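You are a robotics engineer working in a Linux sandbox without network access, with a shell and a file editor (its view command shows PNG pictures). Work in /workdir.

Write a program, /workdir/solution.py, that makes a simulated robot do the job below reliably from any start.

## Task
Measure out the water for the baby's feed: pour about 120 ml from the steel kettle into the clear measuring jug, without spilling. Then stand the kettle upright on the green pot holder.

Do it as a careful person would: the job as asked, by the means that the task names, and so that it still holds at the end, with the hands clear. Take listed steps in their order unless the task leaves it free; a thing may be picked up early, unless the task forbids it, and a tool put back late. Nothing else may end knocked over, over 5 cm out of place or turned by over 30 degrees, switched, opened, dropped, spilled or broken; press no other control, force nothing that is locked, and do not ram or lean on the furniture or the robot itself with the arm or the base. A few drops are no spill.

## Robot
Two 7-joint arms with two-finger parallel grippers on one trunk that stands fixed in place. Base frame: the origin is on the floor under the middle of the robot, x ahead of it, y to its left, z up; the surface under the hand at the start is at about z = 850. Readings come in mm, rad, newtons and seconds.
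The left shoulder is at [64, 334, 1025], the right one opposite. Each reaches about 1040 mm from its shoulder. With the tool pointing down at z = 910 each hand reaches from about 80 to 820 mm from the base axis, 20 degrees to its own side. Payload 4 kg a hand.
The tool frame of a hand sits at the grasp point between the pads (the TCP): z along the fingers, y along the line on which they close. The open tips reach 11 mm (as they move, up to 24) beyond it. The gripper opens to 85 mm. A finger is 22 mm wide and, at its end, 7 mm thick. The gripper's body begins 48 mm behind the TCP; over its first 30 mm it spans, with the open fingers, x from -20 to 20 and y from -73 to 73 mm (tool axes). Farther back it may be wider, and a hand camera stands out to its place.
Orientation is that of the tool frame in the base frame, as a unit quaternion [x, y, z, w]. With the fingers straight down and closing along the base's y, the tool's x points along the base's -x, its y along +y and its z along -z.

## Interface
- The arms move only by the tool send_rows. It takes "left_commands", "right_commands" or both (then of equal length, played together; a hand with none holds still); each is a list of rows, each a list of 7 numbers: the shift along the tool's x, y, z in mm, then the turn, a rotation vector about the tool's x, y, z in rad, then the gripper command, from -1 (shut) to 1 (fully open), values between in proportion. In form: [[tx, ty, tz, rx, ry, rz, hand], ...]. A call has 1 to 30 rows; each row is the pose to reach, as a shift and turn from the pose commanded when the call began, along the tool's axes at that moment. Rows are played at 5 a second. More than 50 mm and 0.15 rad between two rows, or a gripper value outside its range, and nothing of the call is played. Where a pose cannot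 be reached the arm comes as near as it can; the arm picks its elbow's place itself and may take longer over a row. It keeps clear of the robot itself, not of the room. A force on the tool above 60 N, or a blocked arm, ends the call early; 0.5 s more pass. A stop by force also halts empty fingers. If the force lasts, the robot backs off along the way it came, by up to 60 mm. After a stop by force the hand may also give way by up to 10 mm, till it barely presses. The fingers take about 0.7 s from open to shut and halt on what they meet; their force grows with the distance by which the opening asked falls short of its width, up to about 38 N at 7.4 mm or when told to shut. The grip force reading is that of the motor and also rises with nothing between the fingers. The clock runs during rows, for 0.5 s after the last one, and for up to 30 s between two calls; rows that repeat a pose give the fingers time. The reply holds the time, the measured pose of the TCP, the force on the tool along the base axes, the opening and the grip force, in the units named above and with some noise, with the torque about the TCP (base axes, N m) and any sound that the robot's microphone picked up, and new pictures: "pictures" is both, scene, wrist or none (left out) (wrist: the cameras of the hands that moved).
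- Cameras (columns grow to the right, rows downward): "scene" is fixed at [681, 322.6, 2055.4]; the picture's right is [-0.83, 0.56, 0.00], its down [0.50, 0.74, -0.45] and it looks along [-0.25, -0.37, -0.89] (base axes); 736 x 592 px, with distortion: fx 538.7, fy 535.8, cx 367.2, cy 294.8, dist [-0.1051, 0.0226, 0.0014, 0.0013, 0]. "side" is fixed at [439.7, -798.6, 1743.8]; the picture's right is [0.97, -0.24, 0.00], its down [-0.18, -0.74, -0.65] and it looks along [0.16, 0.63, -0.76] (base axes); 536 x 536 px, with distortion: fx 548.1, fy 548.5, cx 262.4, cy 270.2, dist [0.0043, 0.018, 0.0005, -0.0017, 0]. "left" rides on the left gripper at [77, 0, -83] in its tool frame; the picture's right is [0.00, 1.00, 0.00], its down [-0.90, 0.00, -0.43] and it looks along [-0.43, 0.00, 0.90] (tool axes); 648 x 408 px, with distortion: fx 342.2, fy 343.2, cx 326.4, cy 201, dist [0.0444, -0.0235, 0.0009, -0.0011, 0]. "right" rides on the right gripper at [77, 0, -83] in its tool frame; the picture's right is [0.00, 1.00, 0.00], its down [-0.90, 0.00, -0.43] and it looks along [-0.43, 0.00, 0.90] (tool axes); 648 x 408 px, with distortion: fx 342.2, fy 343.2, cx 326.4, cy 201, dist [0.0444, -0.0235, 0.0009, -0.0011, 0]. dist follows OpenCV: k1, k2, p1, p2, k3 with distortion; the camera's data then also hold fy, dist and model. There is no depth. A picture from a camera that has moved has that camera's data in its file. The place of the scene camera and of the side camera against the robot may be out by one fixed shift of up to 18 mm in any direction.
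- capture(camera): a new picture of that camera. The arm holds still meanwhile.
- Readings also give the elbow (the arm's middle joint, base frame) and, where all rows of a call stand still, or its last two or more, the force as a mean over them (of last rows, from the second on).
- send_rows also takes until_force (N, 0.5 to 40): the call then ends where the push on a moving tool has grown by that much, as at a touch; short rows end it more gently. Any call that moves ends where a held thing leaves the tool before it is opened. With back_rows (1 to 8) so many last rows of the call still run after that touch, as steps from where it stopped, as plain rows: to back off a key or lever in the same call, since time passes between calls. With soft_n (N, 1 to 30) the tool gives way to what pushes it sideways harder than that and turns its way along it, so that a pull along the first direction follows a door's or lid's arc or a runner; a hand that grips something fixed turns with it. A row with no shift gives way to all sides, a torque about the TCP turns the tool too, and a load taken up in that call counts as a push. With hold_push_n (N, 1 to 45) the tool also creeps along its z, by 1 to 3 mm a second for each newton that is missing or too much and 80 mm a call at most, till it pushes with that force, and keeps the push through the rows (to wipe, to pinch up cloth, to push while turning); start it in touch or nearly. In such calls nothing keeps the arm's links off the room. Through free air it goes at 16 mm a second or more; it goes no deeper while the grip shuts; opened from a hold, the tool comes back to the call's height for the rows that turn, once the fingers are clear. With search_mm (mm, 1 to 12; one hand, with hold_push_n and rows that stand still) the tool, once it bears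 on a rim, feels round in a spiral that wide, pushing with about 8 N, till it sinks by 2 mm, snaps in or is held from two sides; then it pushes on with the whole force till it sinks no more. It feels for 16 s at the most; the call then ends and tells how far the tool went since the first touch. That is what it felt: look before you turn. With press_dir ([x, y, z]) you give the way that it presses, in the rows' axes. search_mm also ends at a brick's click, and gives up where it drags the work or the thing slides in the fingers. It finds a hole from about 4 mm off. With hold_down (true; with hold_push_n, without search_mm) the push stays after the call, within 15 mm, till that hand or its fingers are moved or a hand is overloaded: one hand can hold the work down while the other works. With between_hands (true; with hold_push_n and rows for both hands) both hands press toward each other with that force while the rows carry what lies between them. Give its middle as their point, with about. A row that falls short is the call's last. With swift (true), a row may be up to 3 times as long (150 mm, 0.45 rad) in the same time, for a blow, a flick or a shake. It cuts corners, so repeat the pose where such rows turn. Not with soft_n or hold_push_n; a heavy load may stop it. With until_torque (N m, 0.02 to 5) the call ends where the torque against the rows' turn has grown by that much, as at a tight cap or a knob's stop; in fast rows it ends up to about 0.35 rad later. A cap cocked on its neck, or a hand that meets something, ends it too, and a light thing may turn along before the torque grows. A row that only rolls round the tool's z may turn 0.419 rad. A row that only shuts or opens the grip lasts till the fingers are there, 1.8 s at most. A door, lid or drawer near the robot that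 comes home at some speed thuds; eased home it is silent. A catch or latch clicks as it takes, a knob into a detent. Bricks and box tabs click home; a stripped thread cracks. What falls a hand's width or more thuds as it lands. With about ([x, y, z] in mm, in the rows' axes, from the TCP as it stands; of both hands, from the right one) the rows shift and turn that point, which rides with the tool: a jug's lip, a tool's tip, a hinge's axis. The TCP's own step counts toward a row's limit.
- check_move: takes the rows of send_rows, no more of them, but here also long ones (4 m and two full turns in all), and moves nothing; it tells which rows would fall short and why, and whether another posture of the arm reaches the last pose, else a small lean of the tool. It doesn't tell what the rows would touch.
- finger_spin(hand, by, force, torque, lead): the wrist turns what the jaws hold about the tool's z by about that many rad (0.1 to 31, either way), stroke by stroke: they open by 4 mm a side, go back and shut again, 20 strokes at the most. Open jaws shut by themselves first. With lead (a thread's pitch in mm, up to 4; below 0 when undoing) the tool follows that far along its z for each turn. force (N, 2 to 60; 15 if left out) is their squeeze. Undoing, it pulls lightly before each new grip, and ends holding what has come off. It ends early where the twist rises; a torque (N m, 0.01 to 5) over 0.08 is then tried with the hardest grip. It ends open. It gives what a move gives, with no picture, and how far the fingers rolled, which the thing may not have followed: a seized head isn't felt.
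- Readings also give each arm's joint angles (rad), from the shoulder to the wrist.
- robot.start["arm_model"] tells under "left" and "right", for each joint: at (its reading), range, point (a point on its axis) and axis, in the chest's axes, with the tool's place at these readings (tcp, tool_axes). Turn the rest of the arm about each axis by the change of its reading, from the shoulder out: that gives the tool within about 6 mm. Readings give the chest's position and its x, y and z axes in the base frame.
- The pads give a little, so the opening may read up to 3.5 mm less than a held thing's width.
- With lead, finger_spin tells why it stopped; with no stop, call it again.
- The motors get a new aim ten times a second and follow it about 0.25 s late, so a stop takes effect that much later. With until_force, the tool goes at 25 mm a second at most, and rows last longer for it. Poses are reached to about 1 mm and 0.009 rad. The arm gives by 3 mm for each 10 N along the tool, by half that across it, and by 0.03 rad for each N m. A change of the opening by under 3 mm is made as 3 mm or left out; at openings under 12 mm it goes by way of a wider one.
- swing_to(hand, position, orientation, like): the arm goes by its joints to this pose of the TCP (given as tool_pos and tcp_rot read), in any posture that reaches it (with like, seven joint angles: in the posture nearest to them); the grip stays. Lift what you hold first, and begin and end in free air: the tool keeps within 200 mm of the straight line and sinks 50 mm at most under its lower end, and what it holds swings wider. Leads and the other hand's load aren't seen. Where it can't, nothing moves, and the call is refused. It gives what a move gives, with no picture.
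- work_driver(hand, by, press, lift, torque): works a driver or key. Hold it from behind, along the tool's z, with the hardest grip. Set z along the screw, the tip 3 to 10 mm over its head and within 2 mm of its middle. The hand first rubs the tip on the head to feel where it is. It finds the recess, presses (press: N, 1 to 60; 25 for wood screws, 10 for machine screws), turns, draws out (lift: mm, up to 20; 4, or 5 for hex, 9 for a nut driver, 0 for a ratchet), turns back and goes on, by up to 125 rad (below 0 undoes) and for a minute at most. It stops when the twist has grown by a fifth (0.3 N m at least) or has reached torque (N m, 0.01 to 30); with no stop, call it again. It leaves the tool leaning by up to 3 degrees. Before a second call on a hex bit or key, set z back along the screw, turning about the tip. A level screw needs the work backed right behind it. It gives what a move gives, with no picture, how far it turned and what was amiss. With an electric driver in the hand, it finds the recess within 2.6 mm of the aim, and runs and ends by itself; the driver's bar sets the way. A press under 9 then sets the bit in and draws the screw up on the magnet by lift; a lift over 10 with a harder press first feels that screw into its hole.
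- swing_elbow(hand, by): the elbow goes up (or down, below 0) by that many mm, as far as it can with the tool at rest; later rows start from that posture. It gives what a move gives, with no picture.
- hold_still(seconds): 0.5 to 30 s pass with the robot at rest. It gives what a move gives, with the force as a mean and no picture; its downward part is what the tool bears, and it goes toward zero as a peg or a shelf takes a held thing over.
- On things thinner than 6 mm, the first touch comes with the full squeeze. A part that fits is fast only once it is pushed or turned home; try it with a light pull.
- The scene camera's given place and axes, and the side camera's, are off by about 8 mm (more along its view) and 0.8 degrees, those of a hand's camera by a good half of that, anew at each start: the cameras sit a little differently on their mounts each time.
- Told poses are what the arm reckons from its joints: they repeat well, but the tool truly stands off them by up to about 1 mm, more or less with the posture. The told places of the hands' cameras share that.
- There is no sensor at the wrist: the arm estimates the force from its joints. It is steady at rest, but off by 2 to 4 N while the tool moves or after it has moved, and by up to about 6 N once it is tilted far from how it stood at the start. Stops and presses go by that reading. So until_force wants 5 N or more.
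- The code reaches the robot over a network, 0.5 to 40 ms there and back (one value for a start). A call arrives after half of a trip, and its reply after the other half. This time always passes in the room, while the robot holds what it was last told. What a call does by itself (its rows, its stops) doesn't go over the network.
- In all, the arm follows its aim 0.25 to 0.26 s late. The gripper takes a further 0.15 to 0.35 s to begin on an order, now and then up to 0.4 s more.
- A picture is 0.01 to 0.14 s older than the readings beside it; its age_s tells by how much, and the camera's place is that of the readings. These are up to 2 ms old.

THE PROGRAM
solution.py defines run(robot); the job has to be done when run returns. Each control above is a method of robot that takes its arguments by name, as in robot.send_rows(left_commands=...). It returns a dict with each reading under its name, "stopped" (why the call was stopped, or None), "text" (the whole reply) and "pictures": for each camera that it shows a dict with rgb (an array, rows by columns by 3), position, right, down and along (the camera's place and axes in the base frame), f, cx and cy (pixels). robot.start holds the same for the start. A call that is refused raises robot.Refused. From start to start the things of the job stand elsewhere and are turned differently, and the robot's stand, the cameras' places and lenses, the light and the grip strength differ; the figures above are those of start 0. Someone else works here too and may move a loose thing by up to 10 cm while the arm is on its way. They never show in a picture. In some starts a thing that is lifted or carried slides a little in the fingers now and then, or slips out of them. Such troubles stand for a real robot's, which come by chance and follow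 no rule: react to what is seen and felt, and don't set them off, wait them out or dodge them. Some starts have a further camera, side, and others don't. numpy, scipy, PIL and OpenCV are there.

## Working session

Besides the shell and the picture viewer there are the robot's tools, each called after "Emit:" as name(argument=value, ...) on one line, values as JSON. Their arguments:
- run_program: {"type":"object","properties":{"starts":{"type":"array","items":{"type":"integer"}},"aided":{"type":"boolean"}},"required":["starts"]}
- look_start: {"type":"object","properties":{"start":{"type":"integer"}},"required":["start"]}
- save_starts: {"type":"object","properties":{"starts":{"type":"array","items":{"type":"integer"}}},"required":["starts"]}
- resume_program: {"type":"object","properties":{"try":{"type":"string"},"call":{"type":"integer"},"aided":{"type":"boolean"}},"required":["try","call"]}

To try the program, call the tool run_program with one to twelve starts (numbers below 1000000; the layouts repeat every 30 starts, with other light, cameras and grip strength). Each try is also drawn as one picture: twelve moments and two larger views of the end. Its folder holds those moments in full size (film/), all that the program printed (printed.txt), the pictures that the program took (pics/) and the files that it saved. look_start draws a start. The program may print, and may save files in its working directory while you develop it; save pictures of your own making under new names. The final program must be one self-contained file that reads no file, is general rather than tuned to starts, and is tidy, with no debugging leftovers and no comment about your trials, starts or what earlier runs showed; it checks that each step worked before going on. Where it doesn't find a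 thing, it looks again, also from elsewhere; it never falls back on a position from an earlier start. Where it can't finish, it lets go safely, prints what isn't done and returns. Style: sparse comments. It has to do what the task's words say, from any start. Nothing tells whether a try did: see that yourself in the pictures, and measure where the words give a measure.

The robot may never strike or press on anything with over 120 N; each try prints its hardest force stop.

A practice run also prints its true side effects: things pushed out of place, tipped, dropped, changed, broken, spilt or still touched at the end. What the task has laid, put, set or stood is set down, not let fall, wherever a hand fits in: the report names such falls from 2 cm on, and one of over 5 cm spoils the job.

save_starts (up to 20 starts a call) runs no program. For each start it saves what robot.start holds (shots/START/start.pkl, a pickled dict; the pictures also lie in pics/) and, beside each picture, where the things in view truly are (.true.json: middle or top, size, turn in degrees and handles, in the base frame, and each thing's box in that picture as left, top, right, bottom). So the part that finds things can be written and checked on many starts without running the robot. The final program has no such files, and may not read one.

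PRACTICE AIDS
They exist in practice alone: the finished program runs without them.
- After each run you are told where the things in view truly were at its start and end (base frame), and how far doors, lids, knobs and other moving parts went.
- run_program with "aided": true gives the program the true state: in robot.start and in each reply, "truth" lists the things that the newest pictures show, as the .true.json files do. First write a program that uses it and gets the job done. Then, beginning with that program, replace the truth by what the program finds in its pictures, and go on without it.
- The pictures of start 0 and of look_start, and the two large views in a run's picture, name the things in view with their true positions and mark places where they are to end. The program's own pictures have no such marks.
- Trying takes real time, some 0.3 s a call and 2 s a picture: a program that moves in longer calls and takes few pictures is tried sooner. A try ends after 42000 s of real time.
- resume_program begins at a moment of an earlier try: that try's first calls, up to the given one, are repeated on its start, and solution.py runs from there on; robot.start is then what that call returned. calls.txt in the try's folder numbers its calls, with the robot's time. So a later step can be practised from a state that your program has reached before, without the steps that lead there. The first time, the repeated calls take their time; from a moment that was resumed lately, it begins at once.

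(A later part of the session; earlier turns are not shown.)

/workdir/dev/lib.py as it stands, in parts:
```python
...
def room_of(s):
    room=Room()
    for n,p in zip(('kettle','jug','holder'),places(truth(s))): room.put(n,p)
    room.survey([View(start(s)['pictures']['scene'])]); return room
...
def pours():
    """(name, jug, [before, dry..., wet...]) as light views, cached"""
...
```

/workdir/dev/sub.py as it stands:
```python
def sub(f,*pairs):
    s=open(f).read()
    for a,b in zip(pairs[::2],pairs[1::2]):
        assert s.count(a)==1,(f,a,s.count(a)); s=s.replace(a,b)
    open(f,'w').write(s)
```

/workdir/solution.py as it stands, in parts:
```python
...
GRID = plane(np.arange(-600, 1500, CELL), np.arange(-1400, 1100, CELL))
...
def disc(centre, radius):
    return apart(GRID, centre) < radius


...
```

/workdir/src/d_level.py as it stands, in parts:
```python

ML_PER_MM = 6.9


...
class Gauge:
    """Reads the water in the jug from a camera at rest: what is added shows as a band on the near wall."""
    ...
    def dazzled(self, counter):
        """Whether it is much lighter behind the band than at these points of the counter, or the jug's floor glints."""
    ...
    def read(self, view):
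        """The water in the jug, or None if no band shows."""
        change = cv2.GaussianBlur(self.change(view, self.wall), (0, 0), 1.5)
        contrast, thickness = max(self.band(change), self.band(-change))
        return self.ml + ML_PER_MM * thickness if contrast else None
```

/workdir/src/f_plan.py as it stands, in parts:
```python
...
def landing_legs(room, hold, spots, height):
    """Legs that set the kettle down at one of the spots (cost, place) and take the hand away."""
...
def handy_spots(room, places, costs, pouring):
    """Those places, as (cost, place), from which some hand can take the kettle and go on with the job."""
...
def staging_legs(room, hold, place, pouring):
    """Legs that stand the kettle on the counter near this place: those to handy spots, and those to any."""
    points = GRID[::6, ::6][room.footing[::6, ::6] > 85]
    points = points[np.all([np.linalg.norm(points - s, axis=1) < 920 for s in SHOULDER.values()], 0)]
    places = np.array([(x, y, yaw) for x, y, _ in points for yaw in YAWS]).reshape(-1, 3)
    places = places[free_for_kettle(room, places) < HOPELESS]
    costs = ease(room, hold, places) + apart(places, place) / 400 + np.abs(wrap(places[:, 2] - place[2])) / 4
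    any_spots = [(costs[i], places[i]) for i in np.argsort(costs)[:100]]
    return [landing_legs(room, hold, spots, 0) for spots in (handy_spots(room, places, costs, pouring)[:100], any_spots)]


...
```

```bash
cd /workdir; export OMP_NUM_THREADS=1; python - <<'EOF'
exec(open('dev/sub.py').read())
sub('src/f_plan.py','''    return [landing_legs(room, hold, spots, 0) for spots in (handy_spots(room, places, costs, pouring)[:100], any_spots)]''',
'''    handy = handy_spots(room, places, costs, pouring)[:100]
    return [landing_legs(room, hold, spots, 0) for spots in (handy, any_spots)]''')
sub('src/d_level.py','ML_PER_MM = 6.9\n','# ---------------------------------------------------------------- measuring the water\n\nML_PER_MM = 6.9\n')
EOF
sh build.sh; python - <<'EOF'
import ast,re,collections
s=open('/workdir/solution.py').read(); t=ast.parse(s)
c=collections.Counter(re.findall(r'[A-Za-z_]\w*',s))
names={n.name for n in ast.walk(t) if isinstance(n,(ast.FunctionDef,ast.ClassDef))}|{n.id for n in ast.walk(t) if isinstance(n,ast.Name) and isinstance(n.ctx,ast.Store)}|{n.attr for n in ast.walk(t) if isinstance(n,ast.Attribute) and isinstance(n.ctx,ast.Store)}
print('once:',[n for n in names if c[n]==1])
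for f in ast.walk(t):
    if isinstance(f,ast.FunctionDef):
        st={n.id for n in ast.walk(f) if isinstance(n,ast.Name) and isinstance(n.ctx,ast.Store)}|{a.arg for a in f.args.args}; ld={n.id for n in ast.walk(f) if isinstance(n,ast.Name) and isinstance(n.ctx,ast.Load)}
        if st-ld-{'_','self'}: print(f.name,st-ld-{'_','self'})
import builtins
allst=names|{a.arg for n in ast.walk(t) if isinstance(n,ast.arguments) for a in n.args+n.kwonlyargs+[x for x in (n.vararg,n.kwarg) if x]}|{(a.asname or a.name) for n in ast.walk(t) if isinstance(n,(ast.Import,ast.ImportFrom)) for a in n.names}|{n.name for n in ast.walk(t) if isinstance(n,ast.ExceptHandler)}
print('undefined:',{n.id for n in ast.walk(t) if isinstance(n,ast.Name)}-allst-set(dir(builtins)))
print(len(s.split('\n')),'lines; longest',max(map(len,s.split('\n'))))
EOF
grep -n -E "#|open\(|truth|pickle|print" solution.py | cut -c1-130; grep -n -A3 "def withdraw" solution.py; (python dev/mock.py 2 16 27 > /tmp/ta.txt 2>&1 & python dev/mock.py 3 10 28 > /tmp/tb.txt 2>&1; wait); grep -v holds /tmp/ta.txt /tmp/tb.txt; cat > /tmp/a.py <<'EOF'
exec(open('/workdir/dev/lib.py').read())
o=[]
for name,jug,W in pours():
    s=int(name.split('/')[1]); room=room_of(s%30)
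    if Gauge(W[0],jug,0).dazzled(GRID[disc(jug,330)&(room.footing>10)]): o.append(name)
print('dazzled',o)
EOF
python /tmp/a.py
```

```text
once: ['run']
undefined: set()
1595 lines; longest 120
25:# ---------------------------------------------------------------- geometry
97:# ---------------------------------------------------------------- the arms
196:# ---------------------------------------------------------------- pictures
325:# ---------------------------------------------------------------- finding the things
429:# ---------------------------------------------------------------- measuring the water
514:# ---------------------------------------------------------------- free space
518:# Outlines as upright posts: offset towards the handle, radius, height.
614:# ---------------------------------------------------------------- handling the kettle
676:        # A small change is believed at once, a large one only when a long search has found nothing better.
722:# ---------------------------------------------------------------- planning
730:# What a hand's camera has to show and should also show, as circles (radius, height), and from where.
1038:# ---------------------------------------------------------------- driving the robot
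1125:# ---------------------------------------------------------------- the job
1579:        print(f"Trouble: {trouble}.")
1590:    print(f"The jug holds about {job.ml:.0f} ml.")
1592:        print(f"Not done: that is not the {TARGET_ML} ml asked for.")
1594:        print("Not done: the kettle does not stand on the pot holder.")
1181:    def withdraw(self, hand):
1182-        """Lets go, and takes the hand back and up."""
1183-        body = self.body
1184-        if body.opening[hand] == SHUT:
/tmp/ta.txt:2 ml 115 off 0 t 221 calls 122 pics 109 cpu 26 take pour put_on_ho put_aside search take put_on_ho search
/tmp/ta.txt:16 ml 117 off 0 t 174 calls 98 pics 95 cpu 18 take pour put_on_ho search
/tmp/ta.txt:27 ml 115 off 0 t 162 calls 92 pics 95 cpu 19 take pour put_on_ho search
/tmp/tb.txt:3 ml 115 off 0 t 216 calls 120 pics 109 cpu 23 take pour put_on_ho put_aside search take put_on_ho search
/tmp/tb.txt:10 ml 115 off 0 t 206 calls 115 pics 109 cpu 20 take pour put_on_ho put_aside search take put_on_ho search
/tmp/tb.txt:28 ml 115 off 0 t 213 calls 118 pics 109 cpu 23 take pour put_on_ho put_aside search take put_on_ho search
dazzled ['26/400016']
```

Emit:
run_program(starts=[302,303,305,308,310,311,312,316,325,326,327,328], aided=false)

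```text
start 302: the program ran to its end; ended at 388 s after 260 calls; force stops 0; side effects: none; picture: runs/027_start302/film.png
truly, at the start (base frame, mm): electric kettle middle [741.0, -301.0, 946.0], turned 67.0 degrees; measuring jug middle [618.0, 99.0, 922.0], turned -106.0 degrees; pot holder middle [595.0, 408.0, 856.0], turned 66.0 degrees; kitchen scale tare button middle [345.0, -684.0, 869.0], slid to -0.0 (shut 0.0, open 2.0); kitchen scale middle [400.0, -770.0, 859.0], turned 180.0 degrees
truly, at the end (base frame, mm): electric kettle middle [581.0, 386.0, 956.0], turned -151.0 degrees; measuring jug middle [618.0, 99.0, 922.0], turned -106.0 degrees; pot holder middle [598.0, 409.0, 856.0], turned 65.0 degrees; kitchen scale tare button middle [345.0, -684.0, 869.0], slid to -0.0 (shut 0.0, open 2.0); kettle switch middle [511.0, 345.0, 1047.0], turned to -0.0 degrees (shut 0.0, open 12.0); kitchen scale middle [400.0, -770.0, 859.0], turned 180.0 degrees; kettle lid middle [605.0, 397.0, 1045.0], turned to -0.0 degrees (shut 0.0, open 80.0); tea towel middle [119.0, -792.0, 869.0], its own corners [[84.0, -684.0, 851.0], [16.0, -801.0, 851.0], [277.0, -794.0, 851.0], [177.0, -764.0, 873.0]], 20% lying open; timer dial middle [260.0, -950.0, 898.0], turned to 0.0 degrees (shut 0.0, open 355.0)
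truly, parts that move: kitchen scale tare button slides from 0 (shut) to 2 (open) mm: -0 at the start, -0 to -0 on the way, -0 at the end; kettle lid turns from 0 (shut) to 80 (open) degrees: -0 at the start, -0 to -0 on the way, -0 at the end; kettle switch turns from 0 (shut) to 12 (open) degrees: 0 at the start, 0 to 0 on the way, -0 at the end; timer dial turns from 0 (shut) to 355 (open) degrees: 0 at the start, 0 to 0 on the way, 0 at the end
The jug holds about 116 ml.

start 303: the program ran to its end; ended at 373 s after 245 calls; force stops 0; side effects: none; picture: runs/027_start303/film.png
truly, at the start (base frame, mm): electric kettle middle [825.0, -344.0, 946.0], turned -157.0 degrees; measuring jug middle [593.0, 8.0, 922.0], turned 73.0 degrees; pot holder middle [641.0, 393.0, 856.0], turned -96.0 degrees; kitchen scale tare button middle [345.0, -734.0, 869.0], slid to -0.0 (shut 0.0, open 2.0); kitchen scale middle [400.0, -820.0, 859.0], turned 180.0 degrees
truly, at the end (base frame, mm): electric kettle middle [641.0, 368.0, 957.0], turned -59.0 degrees; measuring jug middle [593.0, 8.0, 922.0], turned 73.0 degrees; pot holder middle [641.0, 394.0, 856.0], turned -96.0 degrees; kitchen scale tare button middle [345.0, -734.0, 869.0], slid to -0.0 (shut 0.0, open 2.0); kitchen scale middle [400.0, -820.0, 859.0], turned 180.0 degrees; kettle lid middle [627.0, 393.0, 1045.0], turned to -0.0 degrees (shut 0.0, open 80.0); tea towel middle [119.0, -842.0, 869.0], its own corners [[84.0, -734.0, 851.0], [16.0, -851.0, 851.0], [277.0, -844.0, 851.0], [177.0, -814.0, 873.0]], 20% lying open
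truly, parts that move: kitchen scale tare button slides from 0 (shut) to 2 (open) mm: -0 at the start, -0 to -0 on the way, -0 at the end; kettle switch turns from 0 (shut) to 12 (open) degrees: 0 at the start, 0 to 0 on the way, 0 at the end; kettle lid turns from 0 (shut) to 80 (open) degrees: -0 at the start, -0 to -0 on the way, -0 at the end
The jug holds about 120 ml.

start 305: the program ran to its end; ended at 279 s after 203 calls; force stops 0; side effects: none; picture: runs/027_start305/film.png
truly, at the start (base frame, mm): electric kettle middle [760.0, -263.0, 946.0], turned 153.0 degrees; measuring jug middle [584.0, -24.0, 922.0], turned -156.0 degrees; pot holder middle [600.0, 328.0, 856.0], turned 41.0 degrees; kitchen scale tare button middle [345.0, -734.0, 869.0], slid to -0.0 (shut 0.0, open 2.0); kitchen scale middle [400.0, -820.0, 859.0], turned 180.0 degrees
truly, at the end (base frame, mm): electric kettle middle [577.0, 324.0, 956.0], turned 179.0 degrees; measuring jug middle [584.0, -24.0, 922.0], turned -156.0 degrees; pot holder middle [602.0, 330.0, 856.0], turned 41.0 degrees; kitchen scale tare button middle [345.0, -734.0, 869.0], slid to -0.0 (shut 0.0, open 2.0); kettle switch middle [496.0, 324.0, 1047.0], turned to 0.0 degrees (shut 0.0, open 12.0); kitchen scale middle [400.0, -820.0, 859.0], turned 180.0 degrees; tea towel middle [119.0, -842.0, 869.0], its own corners [[84.0, -734.0, 851.0], [16.0, -851.0, 851.0], [277.0, -844.0, 851.0], [177.0, -814.0, 873.0]], 20% lying open; kettle lid middle [603.0, 321.0, 1045.0], turned to -0.0 degrees (shut 0.0, open 80.0)
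truly, parts that move: kitchen scale tare button slides from 0 (shut) to 2 (open) mm: -0 at the start, -0 to -0 on the way, -0 at the end; kettle switch turns from 0 (shut) to 12 (open) degrees: 0 at the start, 0 to 0 on the way, 0 at the end; kettle lid turns from 0 (shut) to 80 (open) degrees: -0 at the start, -0 to -0 on the way, -0 at the end
The jug holds about 127 ml.

start 308: the program ran to its end; ended at 432 s after 296 calls; force stops 0; side effects: none; picture: runs/027_start308/film.png
truly, at the start (base frame, mm): electric kettle middle [899.0, -300.0, 946.0], turned -85.0 degrees; measuring jug middle [619.0, 19.0, 922.0], turned -103.0 degrees; pot holder middle [654.0, 350.0, 856.0], turned -130.0 degrees; kitchen scale tare button middle [395.0, -684.0, 869.0], slid to -0.0 (shut 0.0, open 2.0); kitchen scale middle [450.0, -770.0, 859.0], turned 180.0 degrees
truly, at the end (base frame, mm): electric kettle middle [627.0, 332.0, 957.0], turned -151.0 degrees; measuring jug middle [619.0, 19.0, 922.0], turned -103.0 degrees; pot holder middle [656.0, 346.0, 856.0], turned -129.0 degrees; kitchen scale tare button middle [395.0, -684.0, 869.0], slid to -0.0 (shut 0.0, open 2.0); kitchen scale middle [450.0, -770.0, 859.0], turned 180.0 degrees; tea towel middle [169.0, -792.0, 869.0], its own corners [[134.0, -684.0, 851.0], [66.0, -801.0, 851.0], [327.0, -794.0, 851.0], [227.0, -764.0, 873.0]], 20% lying open; kettle switch middle [557.0, 295.0, 1049.0], turned to 0.0 degrees (shut 0.0, open 12.0); timer dial middle [310.0, -950.0, 898.0], turned to 0.0 degrees (shut 0.0, open 355.0)
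truly, parts that move: kitchen scale tare button slides from 0 (shut) to 2 (open) mm: -0 at the start, -0 to -0 on the way, -0 at the end; timer dial turns from 0 (shut) to 355 (open) degrees: 0 at the start, 0 to 0 on the way, 0 at the end; kettle lid turns from 0 (shut) to 80 (open) degrees: -0 at the start, -0 to -0 on the way, -0 at the end; kettle switch turns from 0 (shut) to 12 (open) degrees: 0 at the start, 0 to 0 on the way, 0 at the end
The jug holds about 112 ml.

start 310: the program ran to its end; ended at 381 s after 244 calls; force stops 0; side effects: none; picture: runs/027_start310/film.png
truly, at the start (base frame, mm): electric kettle middle [662.0, -176.0, 946.0], turned -86.0 degrees; measuring jug middle [673.0, 41.0, 922.0], turned -92.0 degrees; pot holder middle [661.0, 278.0, 856.0], turned -100.0 degrees; kettle lid middle [661.0, -149.0, 1035.0], turned to -0.0 degrees (shut 0.0, open 80.0); kettle switch middle [668.0, -255.0, 1038.0], turned to 0.0 degrees (shut 0.0, open 12.0)
truly, at the end (base frame, mm): electric kettle middle [621.0, 270.0, 956.0], turned -166.0 degrees; measuring jug middle [673.0, 41.0, 922.0], turned -92.0 degrees; pot holder middle [662.0, 277.0, 856.0], turned -100.0 degrees; kitchen scale tare button middle [395.0, -734.0, 869.0], slid to -0.0 (shut 0.0, open 2.0); kitchen scale middle [450.0, -820.0, 859.0], turned 180.0 degrees; tea towel middle [169.0, -842.0, 869.0], its own corners [[134.0, -734.0, 851.0], [66.0, -851.0, 851.0], [327.0, -844.0, 851.0], [227.0, -814.0, 873.0]], 20% lying open
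truly, parts that move: kettle lid turns from 0 (shut) to 80 (open) degrees: -0 at the start, -0 to -0 on the way, -0 at the end; kettle switch turns from 0 (shut) to 12 (open) degrees: 0 at the start, 0 to 0 on the way, 0 at the end; kitchen scale tare button slides from 0 (shut) to 2 (open) mm: -0 at the start, -0 to -0 on the way, -0 at the end
The jug holds about 119 ml.

start 311: the program ran to its end; ended at 379 s after 246 calls; force stops 0; side effects: none; picture: runs/027_start311/film.png
truly, at the start (base frame, mm): electric kettle middle [807.0, -175.0, 946.0], turned 63.0 degrees; measuring jug middle [610.0, 93.0, 922.0], turned -25.0 degrees; pot holder middle [589.0, 412.0, 856.0], turned 167.0 degrees; kitchen scale tare button middle [345.0, -684.0, 869.0], slid to -0.0 (shut 0.0, open 2.0); kitchen scale middle [400.0, -770.0, 859.0], turned 180.0 degrees
truly, at the end (base frame, mm): electric kettle middle [604.0, 443.0, 956.0], turned 61.0 degrees; measuring jug middle [610.0, 93.0, 922.0], turned -25.0 degrees; pot holder middle [588.0, 411.0, 856.0], turned 168.0 degrees; kitchen scale tare button middle [345.0, -684.0, 869.0], slid to -0.0 (shut 0.0, open 2.0); kettle lid middle [592.0, 420.0, 1045.0], turned to -0.0 degrees (shut 0.0, open 80.0); kitchen scale middle [400.0, -770.0, 859.0], turned 180.0 degrees; kettle switch middle [644.0, 513.0, 1047.0], turned to 0.0 degrees (shut 0.0, open 12.0); tea towel middle [119.0, -792.0, 869.0], its own corners [[84.0, -684.0, 851.0], [16.0, -801.0, 851.0], [277.0, -794.0, 851.0], [177.0, -764.0, 873.0]], 20% lying open; timer dial middle [260.0, -950.0, 898.0], turned to 0.0 degrees (shut 0.0, open 355.0)
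truly, parts that move: kitchen scale tare button slides from 0 (shut) to 2 (open) mm: -0 at the start, -0 to -0 on the way, -0 at the end; kettle switch turns from 0 (shut) to 12 (open) degrees: 0 at the start, 0 to 0 on the way, 0 at the end; kettle lid turns from 0 (shut) to 80 (open) degrees: -0 at the start, -0 to -0 on the way, -0 at the end; timer dial turns from 0 (shut) to 355 (open) degrees: 0 at the start, 0 to 0 on the way, 0 at the end
The jug holds about 121 ml.

start 312: the program ran to its end; ended at 344 s after 225 calls; force stops 0; side effects: none; picture: runs/027_start312/film.png
truly, at the start (base frame, mm): electric kettle middle [821.0, -345.0, 946.0], turned -19.0 degrees; measuring jug middle [404.0, -248.0, 922.0], turned -120.0 degrees; pot holder middle [443.0, 354.0, 856.0], turned 14.0 degrees; milk powder jar middle [615.0, 102.0, 897.0], turned -90.0 degrees; jar lid middle [582.0, 11.0, 857.0], turned -90.0 degrees; measuring scoop middle [636.0, 99.0, 891.0], turned 179.0 degrees; baby bottle middle [600.0, -77.0, 896.0], turned -115.0 degrees; kitchen scale tare button middle [145.0, -834.0, 869.0], slid to -0.0 (shut 0.0, open 2.0)
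truly, at the end (base frame, mm): electric kettle middle [464.0, 326.0, 957.0], turned -46.0 degrees; measuring jug middle [404.0, -248.0, 922.0], turned -120.0 degrees; pot holder middle [445.0, 358.0, 856.0], turned 14.0 degrees; kettle lid middle [445.0, 345.0, 1045.0], turned to -0.0 degrees (shut 0.0, open 80.0); onion end middle [462.0, 660.0, 868.0], turned -20.0 degrees; chopping board middle [518.0, 687.0, 856.0], turned -88.0 degrees; lemon peel middle [545.0, 660.0, 868.0], turned -65.0 degrees; kitchen scale tare button middle [145.0, -834.0, 869.0], slid to -0.0 (shut 0.0, open 2.0); kettle switch middle [518.0, 267.0, 1048.0], turned to 0.0 degrees (shut 0.0, open 12.0)
truly, parts that move: kitchen scale tare button slides from 0 (shut) to 2 (open) mm: -0 at the start, -0 to -0 on the way, -0 at the end; kettle lid turns from 0 (shut) to 80 (open) degrees: -0 at the start, -0 to -0 on the way, -0 at the end; kettle switch turns from 0 (shut) to 12 (open) degrees: 0 at the start, 0 to 0 on the way, 0 at the end; right socket switch turns from -7 (shut) to 7 (open) degrees: -7 at the start, -7 to -7 on the way, -7 at the end; left socket switch turns from -7 (shut) to 7 (open) degrees: -7 at the start, -7 to -7 on the way, -7 at the end
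The jug holds about 120 ml.

start 316: the program ran to its end; ended at 301 s after 221 calls; force stops 0; side effects: none; picture: runs/027_start316/film.png
truly, at the start (base frame, mm): electric kettle middle [446.0, -923.0, 946.0], turned -121.0 degrees; measuring jug middle [414.0, -405.0, 922.0], turned -162.0 degrees; pot holder middle [787.0, -175.0, 856.0], turned -91.0 degrees; kettle lid middle [461.0, -900.0, 1035.0], turned to -0.0 degrees (shut 0.0, open 80.0)
truly, at the end (base frame, mm): electric kettle middle [771.0, -196.0, 957.0], turned -105.0 degrees; measuring jug middle [414.0, -405.0, 922.0], turned -162.0 degrees; pot holder middle [789.0, -175.0, 856.0], turned -91.0 degrees; baby bottle middle [582.0, -550.0, 896.0], turned -160.0 degrees; baby bottle hood middle [601.0, -631.0, 884.0], turned -115.0 degrees; teal teat ring middle [601.0, -631.0, 877.0], turned -115.0 degrees
truly, parts that move: kettle lid turns from 0 (shut) to 80 (open) degrees: -0 at the start, -0 to -0 on the way, -0 at the end; kettle switch turns from 0 (shut) to 12 (open) degrees: 0 at the start, 0 to 0 on the way, 0 at the end
The jug holds about 123 ml.

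start 325: the program ran to its end; ended at 875 s after 515 calls; force stops 0; side effects: kettle tipped; spilled 301 ml or g; jug was pushed out of place; kettle was dropped, not set down; something was spilt; picture: runs/027_start325/film.png
truly, at the start (base frame, mm): electric kettle middle [952.0, -193.0, 946.0], turned -121.0 degrees; measuring jug middle [564.0, -21.0, 922.0], turned -12.0 degrees; pot holder middle [612.0, 476.0, 856.0], turned -65.0 degrees; kitchen scale tare button middle [345.0, -684.0, 869.0], slid to -0.0 (shut 0.0, open 2.0); kitchen scale middle [400.0, -770.0, 859.0], turned 180.0 degrees
truly, at the end (base frame, mm): electric kettle middle [326.0, -157.0, 61.0], turned 174.0 degrees; measuring jug middle [544.0, 41.0, 922.0], turned -49.0 degrees; pot holder middle [612.0, 476.0, 856.0], turned -65.0 degrees; kitchen scale tare button middle [345.0, -684.0, 869.0], slid to -0.0 (shut 0.0, open 2.0); kitchen scale middle [400.0, -770.0, 859.0], turned 180.0 degrees; tea towel middle [119.0, -792.0, 869.0], its own corners [[84.0, -684.0, 851.0], [16.0, -801.0, 851.0], [277.0, -794.0, 851.0], [177.0, -764.0, 873.0]], 20% lying open; timer dial middle [260.0, -950.0, 898.0], turned to 0.0 degrees (shut 0.0, open 355.0)
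truly, parts that move: kitchen scale tare button slides from 0 (shut) to 2 (open) mm: -0 at the start, -0 to -0 on the way, -0 at the end; timer dial turns from 0 (shut) to 355 (open) degrees: 0 at the start, 0 to 0 on the way, 0 at the end; kettle lid turns from 0 (shut) to 80 (open) degrees: -0 at the start, -0 to -0 on the way, -0 at the end; kettle switch turns from 0 (shut) to 12 (open) degrees: 0 at the start, 0 to 0 on the way, -0 at the end
Trouble: the kettle cannot be found.
Trouble: the kettle cannot be found.
Trouble: the kettle cannot be found.
Trouble: the kettle cannot be found.
The jug holds about 120 ml.
Not done: the kettle does not stand on the pot holder.

start 326: the program ran to its end; ended at 289 s after 202 calls; force stops 0; side effects: none; picture: runs/027_start326/film.png
truly, at the start (base frame, mm): electric kettle middle [581.0, -295.0, 946.0], turned -155.0 degrees; measuring jug middle [521.0, -30.0, 922.0], turned 114.0 degrees; pot holder middle [562.0, 314.0, 856.0], turned 107.0 degrees; kettle switch middle [509.0, -329.0, 1038.0], turned to 0.0 degrees (shut 0.0, open 12.0); kettle lid middle [606.0, -284.0, 1035.0], turned to -0.0 degrees (shut 0.0, open 80.0)
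truly, at the end (base frame, mm): electric kettle middle [548.0, 308.0, 957.0], turned -165.0 degrees; measuring jug middle [521.0, -30.0, 922.0], turned 115.0 degrees; pot holder middle [562.0, 315.0, 856.0], turned 107.0 degrees; kitchen scale tare button middle [295.0, -734.0, 869.0], slid to -0.0 (shut 0.0, open 2.0); kitchen scale middle [350.0, -820.0, 859.0], turned 180.0 degrees; kettle switch middle [472.0, 285.0, 1049.0], turned to 0.0 degrees (shut 0.0, open 12.0); kettle lid middle [575.0, 312.0, 1045.0], turned to -0.0 degrees (shut 0.0, open 80.0)
truly, parts that move: kettle switch turns from 0 (shut) to 12 (open) degrees: 0 at the start, 0 to 0 on the way, 0 at the end; kettle lid turns from 0 (shut) to 80 (open) degrees: -0 at the start, -0 to -0 on the way, -0 at the end; kitchen scale tare button slides from 0 (shut) to 2 (open) mm: -0 at the start, -0 to -0 on the way, -0 at the end
The jug holds about 125 ml.

start 327: the program ran to its end; ended at 329 s after 247 calls; force stops 0; side effects: none; picture: runs/027_start327/film.png
truly, at the start (base frame, mm): electric kettle middle [778.0, -315.0, 946.0], turned 175.0 degrees; measuring jug middle [423.0, -194.0, 922.0], turned -170.0 degrees; pot holder middle [487.0, 286.0, 856.0], turned -12.0 degrees; kettle switch middle [699.0, -308.0, 1038.0], turned to 0.0 degrees (shut 0.0, open 12.0); baby bottle middle [650.0, -27.0, 896.0], turned -115.0 degrees; jar lid middle [632.0, 61.0, 857.0], turned -90.0 degrees; milk powder jar middle [665.0, 152.0, 897.0], turned -90.0 degrees
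truly, at the end (base frame, mm): electric kettle middle [459.0, 271.0, 956.0], turned 165.0 degrees; measuring jug middle [423.0, -194.0, 922.0], turned -170.0 degrees; pot holder middle [491.0, 286.0, 856.0], turned -11.0 degrees; kettle switch middle [380.0, 290.0, 1047.0], turned to 0.0 degrees (shut 0.0, open 12.0); kitchen scale tare button middle [195.0, -784.0, 869.0], slid to -0.0 (shut 0.0, open 2.0); onion end middle [512.0, 710.0, 868.0], turned -20.0 degrees; kitchen scale middle [250.0, -870.0, 859.0], turned 180.0 degrees; kettle lid middle [484.0, 263.0, 1045.0], turned to -0.0 degrees (shut 0.0, open 80.0); chopping board middle [568.0, 737.0, 856.0], turned -88.0 degrees; lemon peel middle [595.0, 710.0, 868.0], turned -65.0 degrees
truly, parts that move: kettle switch turns from 0 (shut) to 12 (open) degrees: 0 at the start, 0 to 0 on the way, 0 at the end; kitchen scale tare button slides from 0 (shut) to 2 (open) mm: -0 at the start, -0 to -0 on the way, -0 at the end; kettle lid turns from 0 (shut) to 80 (open) degrees: -0 at the start, -0 to -0 on the way, -0 at the end
The jug holds about 119 ml.

start 328: the program ran to its end; ended at 378 s after 261 calls; force stops 0; side effects: none; picture: runs/027_start328/film.png
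truly, at the start (base frame, mm): electric kettle middle [690.0, -369.0, 946.0], turned 180.0 degrees; measuring jug middle [590.0, 126.0, 922.0], turned 103.0 degrees; pot holder middle [617.0, 349.0, 856.0], turned -95.0 degrees; kettle switch middle [610.0, -368.0, 1038.0], turned to 0.0 degrees (shut 0.0, open 12.0); kitchen scale tare button middle [345.0, -734.0, 869.0], slid to -0.0 (shut 0.0, open 2.0); kitchen scale middle [400.0, -820.0, 859.0], turned 180.0 degrees
truly, at the end (base frame, mm): electric kettle middle [583.0, 332.0, 956.0], turned -152.0 degrees; measuring jug middle [590.0, 126.0, 922.0], turned 103.0 degrees; pot holder middle [620.0, 347.0, 856.0], turned -95.0 degrees; kitchen scale tare button middle [345.0, -734.0, 869.0], slid to -0.0 (shut 0.0, open 2.0); kitchen scale middle [400.0, -820.0, 859.0], turned 180.0 degrees; kettle switch middle [510.0, 296.0, 1047.0], turned to -0.0 degrees (shut 0.0, open 12.0); kettle lid middle [605.0, 345.0, 1045.0], turned to -0.0 degrees (shut 0.0, open 80.0); tea towel middle [119.0, -842.0, 869.0], its own corners [[84.0, -734.0, 851.0], [16.0, -851.0, 851.0], [277.0, -844.0, 851.0], [177.0, -814.0, 873.0]], 20% lying open
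truly, parts that move: kettle switch turns from 0 (shut) to 12 (open) degrees: 0 at the start, 0 to 0 on the way, -0 at the end; kitchen scale tare button slides from 0 (shut) to 2 (open) mm: -0 at the start, -0 to -0 on the way, -0 at the end; kettle lid turns from 0 (shut) to 80 (open) degrees: -0 at the start, -0 to -0 on the way, -0 at the end
The jug holds about 117 ml.
```

```bash
cd /workdir; ls runs | tail -20; ls runs/027_start325 runs/027_start325/pics runs/027_start325/film; cat runs/027_start325/printed.txt; cat runs/027_start325/calls.txt | tail -120
```

```text
026_start1003
026_start35122
026_start400016
026_start48870
026_start600458
026_start700129
026_start77004
026_start950505
027_start302
027_start303
027_start305
027_start308
027_start310
027_start311
027_start312
027_start316
027_start325
027_start326
027_start327
027_start328
runs/027_start325:
calls.txt
film
film.png
pics
printed.txt
solution.py

runs/027_start325/film:
00_0s.png
01_85s.png
02_136s.png
03_216s.png
04_329s.png
05_387s.png
06_445s.png
07_482s.png
08_556s.png
09_714s.png
10_791s.png
11_875s.png

runs/027_start325/pics:
000_left.json
000_left.png
000_right.json
000_right.png
000_scene.json
000_scene.png
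000_side.json
000_side.png
001_scene.json
001_scene.png
002_side.json
002_side.png
012_scene.json
012_scene.png
013_side.json
013_side.png
016_left.json
016_left.png
018_left.json
018_left.png
020_left.json
020_left.png
023_left.json
023_left.png
025_left.json
025_left.png
028_left.json
028_left.png
032_scene.json
032_scene.png
033_side.json
033_side.png
034_scene.json
034_scene.png
035_side.json
035_side.png
039_right.json
039_right.png
040_scene.json
040_scene.png
041_side.json
041_side.png
043_scene.json
043_scene.png
044_side.json
044_side.png
057_right.json
057_right.png
062_right.json
062_right.png
063_scene.json
063_scene.png
064_side.json
064_side.png
066_scene.json
066_scene.png
067_side.json
067_side.png
074_scene.json
074_scene.png
075_side.json
075_side.png
086_left.json
086_left.png
087_scene.json
087_scene.png
088_side.json
088_side.png
091_left.json
091_left.png
092_scene.json
092_scene.png
093_side.json
093_side.png
095_left.json
095_left.png
096_scene.json
096_scene.png
097_side.json
097_side.png
099_left.json
099_left.png
100_scene.json
100_scene.png
101_side.json
101_side.png
103_left.json
103_left.png
106_left.json
106_left.png
107_scene.json
107_scene.png
108_side.json
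108_side.png
113_left.json
113_left.png
114_scene.json
114_scene.png
115_side.json
115_side.png
120_left.json
120_left.png
121_scene.json
121_scene.png
122_side.json
122_side.png
127_left.json
127_left.png
128_scene.json
128_scene.png
129_side.json
129_side.png
134_left.json
134_left.png
135_scene.json
135_scene.png
136_side.json
136_side.png
141_left.json
141_left.png
142_scene.json
142_scene.png
143_side.json
143_side.png
148_left.json
148_left.png
149_scene.json
149_scene.png
150_side.json
150_side.png
155_left.json
155_left.png
156_scene.json
156_scene.png
157_side.json
157_side.png
162_left.json
162_left.png
163_scene.json
163_scene.png
164_side.json
164_side.png
169_left.json
169_left.png
170_scene.json
170_scene.png
171_side.json
171_side.png
176_left.json
176_left.png
177_scene.json
177_scene.png
178_side.json
178_side.png
183_left.json
183_left.png
184_scene.json
184_scene.png
185_side.json
185_side.png
190_left.json
190_left.png
191_scene.json
191_scene.png
192_side.json
192_side.png
197_left.json
197_left.png
198_scene.json
198_scene.png
199_side.json
199_side.png
204_left.json
204_left.png
205_scene.json
205_scene.png
206_side.json
206_side.png
211_left.json
211_left.png
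212_scene.json
212_scene.png
213_side.json
213_side.png
218_left.json
218_left.png
219_scene.json
219_scene.png
220_side.json
220_side.png
225_left.json
225_left.png
226_scene.json
226_scene.png
227_side.json
227_side.png
232_left.json
232_left.png
233_scene.json
233_scene.png
234_side.json
234_side.png
239_left.json
239_left.png
240_scene.json
240_scene.png
241_side.json
241_side.png
246_left.json
246_left.png
247_scene.json
247_scene.png
248_side.json
248_side.png
253_left.json
253_left.png
254_scene.json
254_scene.png
255_side.json
255_side.png
260_left.json
260_left.png
261_scene.json
261_scene.png
262_side.json
262_side.png
267_left.json
267_left.png
268_scene.json
268_scene.png
269_side.json
269_side.png
274_left.json
274_left.png
275_scene.json
275_scene.png
276_side.json
276_side.png
281_left.json
281_left.png
282_scene.json
282_scene.png
283_side.json
283_side.png
288_left.json
288_left.png
289_scene.json
289_scene.png
290_side.json
290_side.png
295_left.json
295_left.png
296_scene.json
296_scene.png
297_side.json
297_side.png
302_left.json
302_left.png
303_scene.json
303_scene.png
304_side.json
304_side.png
309_left.json
309_left.png
310_scene.json
310_scene.png
311_side.json
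311_side.png
316_left.json
316_left.png
317_scene.json
317_scene.png
318_side.json
318_side.png
323_left.json
323_left.png
324_scene.json
324_scene.png
325_side.json
325_side.png
330_left.json
330_left.png
331_scene.json
331_scene.png
332_side.json
332_side.png
337_left.json
337_left.png
338_scene.json
338_scene.png
339_side.json
339_side.png
344_left.json
344_left.png
345_scene.json
345_scene.png
346_side.json
346_side.png
351_left.json
351_left.png
352_scene.json
352_scene.png
353_side.json
353_side.png
358_left.json
358_left.png
360_left.json
360_left.png
370_left.json
370_left.png
372_left.json
372_left.png
375_scene.json
375_scene.png
376_side.json
376_side.png
384_scene.json
384_scene.png
385_side.json
385_side.png
387_scene.json
387_scene.png
388_side.json
388_side.png
399_right.json
399_right.png
403_scene.json
403_scene.png
404_side.json
404_side.png
406_left.json
406_left.png
409_right.json
409_right.png
412_left.json
412_left.png
414_left.json
414_left.png
416_left.json
416_left.png
421_right.json
421_right.png
423_right.json
423_right.png
427_left.json
427_left.png
435_right.json
435_right.png
437_scene.json
437_scene.png
438_side.json
438_side.png
440_left.json
440_left.png
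443_right.json
443_right.png
446_left.json
446_left.png
448_left.json
448_left.png
450_left.json
450_left.png
455_right.json
455_right.png
457_right.json
457_right.png
461_left.json
461_left.png
469_right.json
469_right.png
471_scene.json
471_scene.png
472_side.json
472_side.png
474_left.json
474_left.png
477_right.json
477_right.png
480_left.json
480_left.png
482_left.json
482_left.png
484_left.json
484_left.png
488_right.json
488_right.png
491_right.json
491_right.png
495_left.json
495_left.png
503_right.json
503_right.png
505_scene.json
505_scene.png
506_side.json
506_side.png
508_left.json
508_left.png
511_right.json
511_right.png
514_left.json
514_left.png
516_left.json
516_left.png
518_left.json
518_left.png
522_right.json
522_right.png
524_right.json
524_right.png
529_left.json
529_left.png
Trouble: the kettle cannot be found.
Trouble: the kettle cannot be found.
Trouble: the kettle cannot be found.
Trouble: the kettle cannot be found.
The jug holds about 120 ml.
Not done: the kettle does not stand on the pot holder.
396 631.9 s capture
397 635.8 s swing_to
398 635.8 s capture
399 639.9 s swing_to
400 639.9 s capture
401 643.6 s swing_to
402 645.0 s swing_to
403 647.9 s swing_to
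404 647.9 s capture
405 652.1 s swing_to
406 652.1 s capture
407 657.0 s swing_to
408 658.3 s swing_to
409 661.3 s swing_to
410 661.3 s capture
411 664.3 s hold_still
412 665.0 s send_rows
413 665.7 s send_rows
414 667.2 s send_rows
415 667.9 s send_rows
416 670.9 s swing_to
417 673.6 s swing_to
418 673.6 s capture
419 677.5 s swing_to
420 677.5 s capture
421 677.5 s capture
422 687.2 s swing_to
423 687.2 s capture
424 691.2 s swing_to
425 693.6 s swing_to
426 693.6 s capture
427 697.5 s swing_to
428 700.4 s swing_to
429 700.4 s capture
430 704.6 s swing_to
431 704.6 s capture
432 708.8 s swing_to
433 708.8 s capture
434 712.8 s swing_to
435 714.0 s swing_to
436 716.4 s swing_to
437 716.4 s capture
438 720.8 s swing_to
439 720.8 s capture
440 726.2 s swing_to
441 727.4 s swing_to
442 730.4 s swing_to
443 730.4 s capture
444 733.6 s hold_still
445 734.5 s send_rows
446 735.2 s send_rows
447 736.6 s send_rows
448 737.3 s send_rows
449 740.4 s swing_to
450 743.1 s swing_to
451 743.1 s capture
452 747.1 s swing_to
453 747.1 s capture
454 747.2 s capture
455 757.1 s swing_to
456 757.1 s capture
457 761.0 s swing_to
458 763.4 s swing_to
459 763.4 s capture
460 767.1 s swing_to
461 769.3 s swing_to
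462 769.3 s capture
463 773.6 s swing_to
464 773.6 s capture
465 778.1 s swing_to
466 778.1 s capture
467 782.1 s swing_to
468 783.2 s swing_to
469 786.2 s swing_to
470 786.2 s capture
471 790.6 s swing_to
472 790.6 s capture
473 795.6 s swing_to
474 797.5 s swing_to
475 800.6 s swing_to
476 800.6 s capture
477 803.8 s hold_still
478 805.3 s send_rows
479 806.0 s send_rows
480 806.7 s send_rows
481 807.4 s send_rows
482 809.8 s swing_to
483 812.6 s swing_to
484 812.6 s capture
485 816.6 s swing_to
486 816.6 s capture
487 816.6 s capture
488 826.0 s swing_to
489 826.0 s capture
490 830.0 s swing_to
491 832.4 s swing_to
492 832.4 s capture
493 836.2 s swing_to
494 838.3 s swing_to
495 838.3 s capture
496 842.3 s swing_to
497 842.3 s capture
498 846.3 s swing_to
499 846.3 s capture
500 850.3 s swing_to
501 851.4 s swing_to
502 853.8 s swing_to
503 853.8 s capture
504 857.9 s swing_to
505 857.9 s capture
506 862.3 s swing_to
507 863.6 s swing_to
508 866.6 s swing_to
509 866.6 s capture
510 869.5 s hold_still
511 871.0 s send_rows
512 871.7 s send_rows
513 872.4 s send_rows
514 873.1 s send_rows
515 875.5 s swing_to
```

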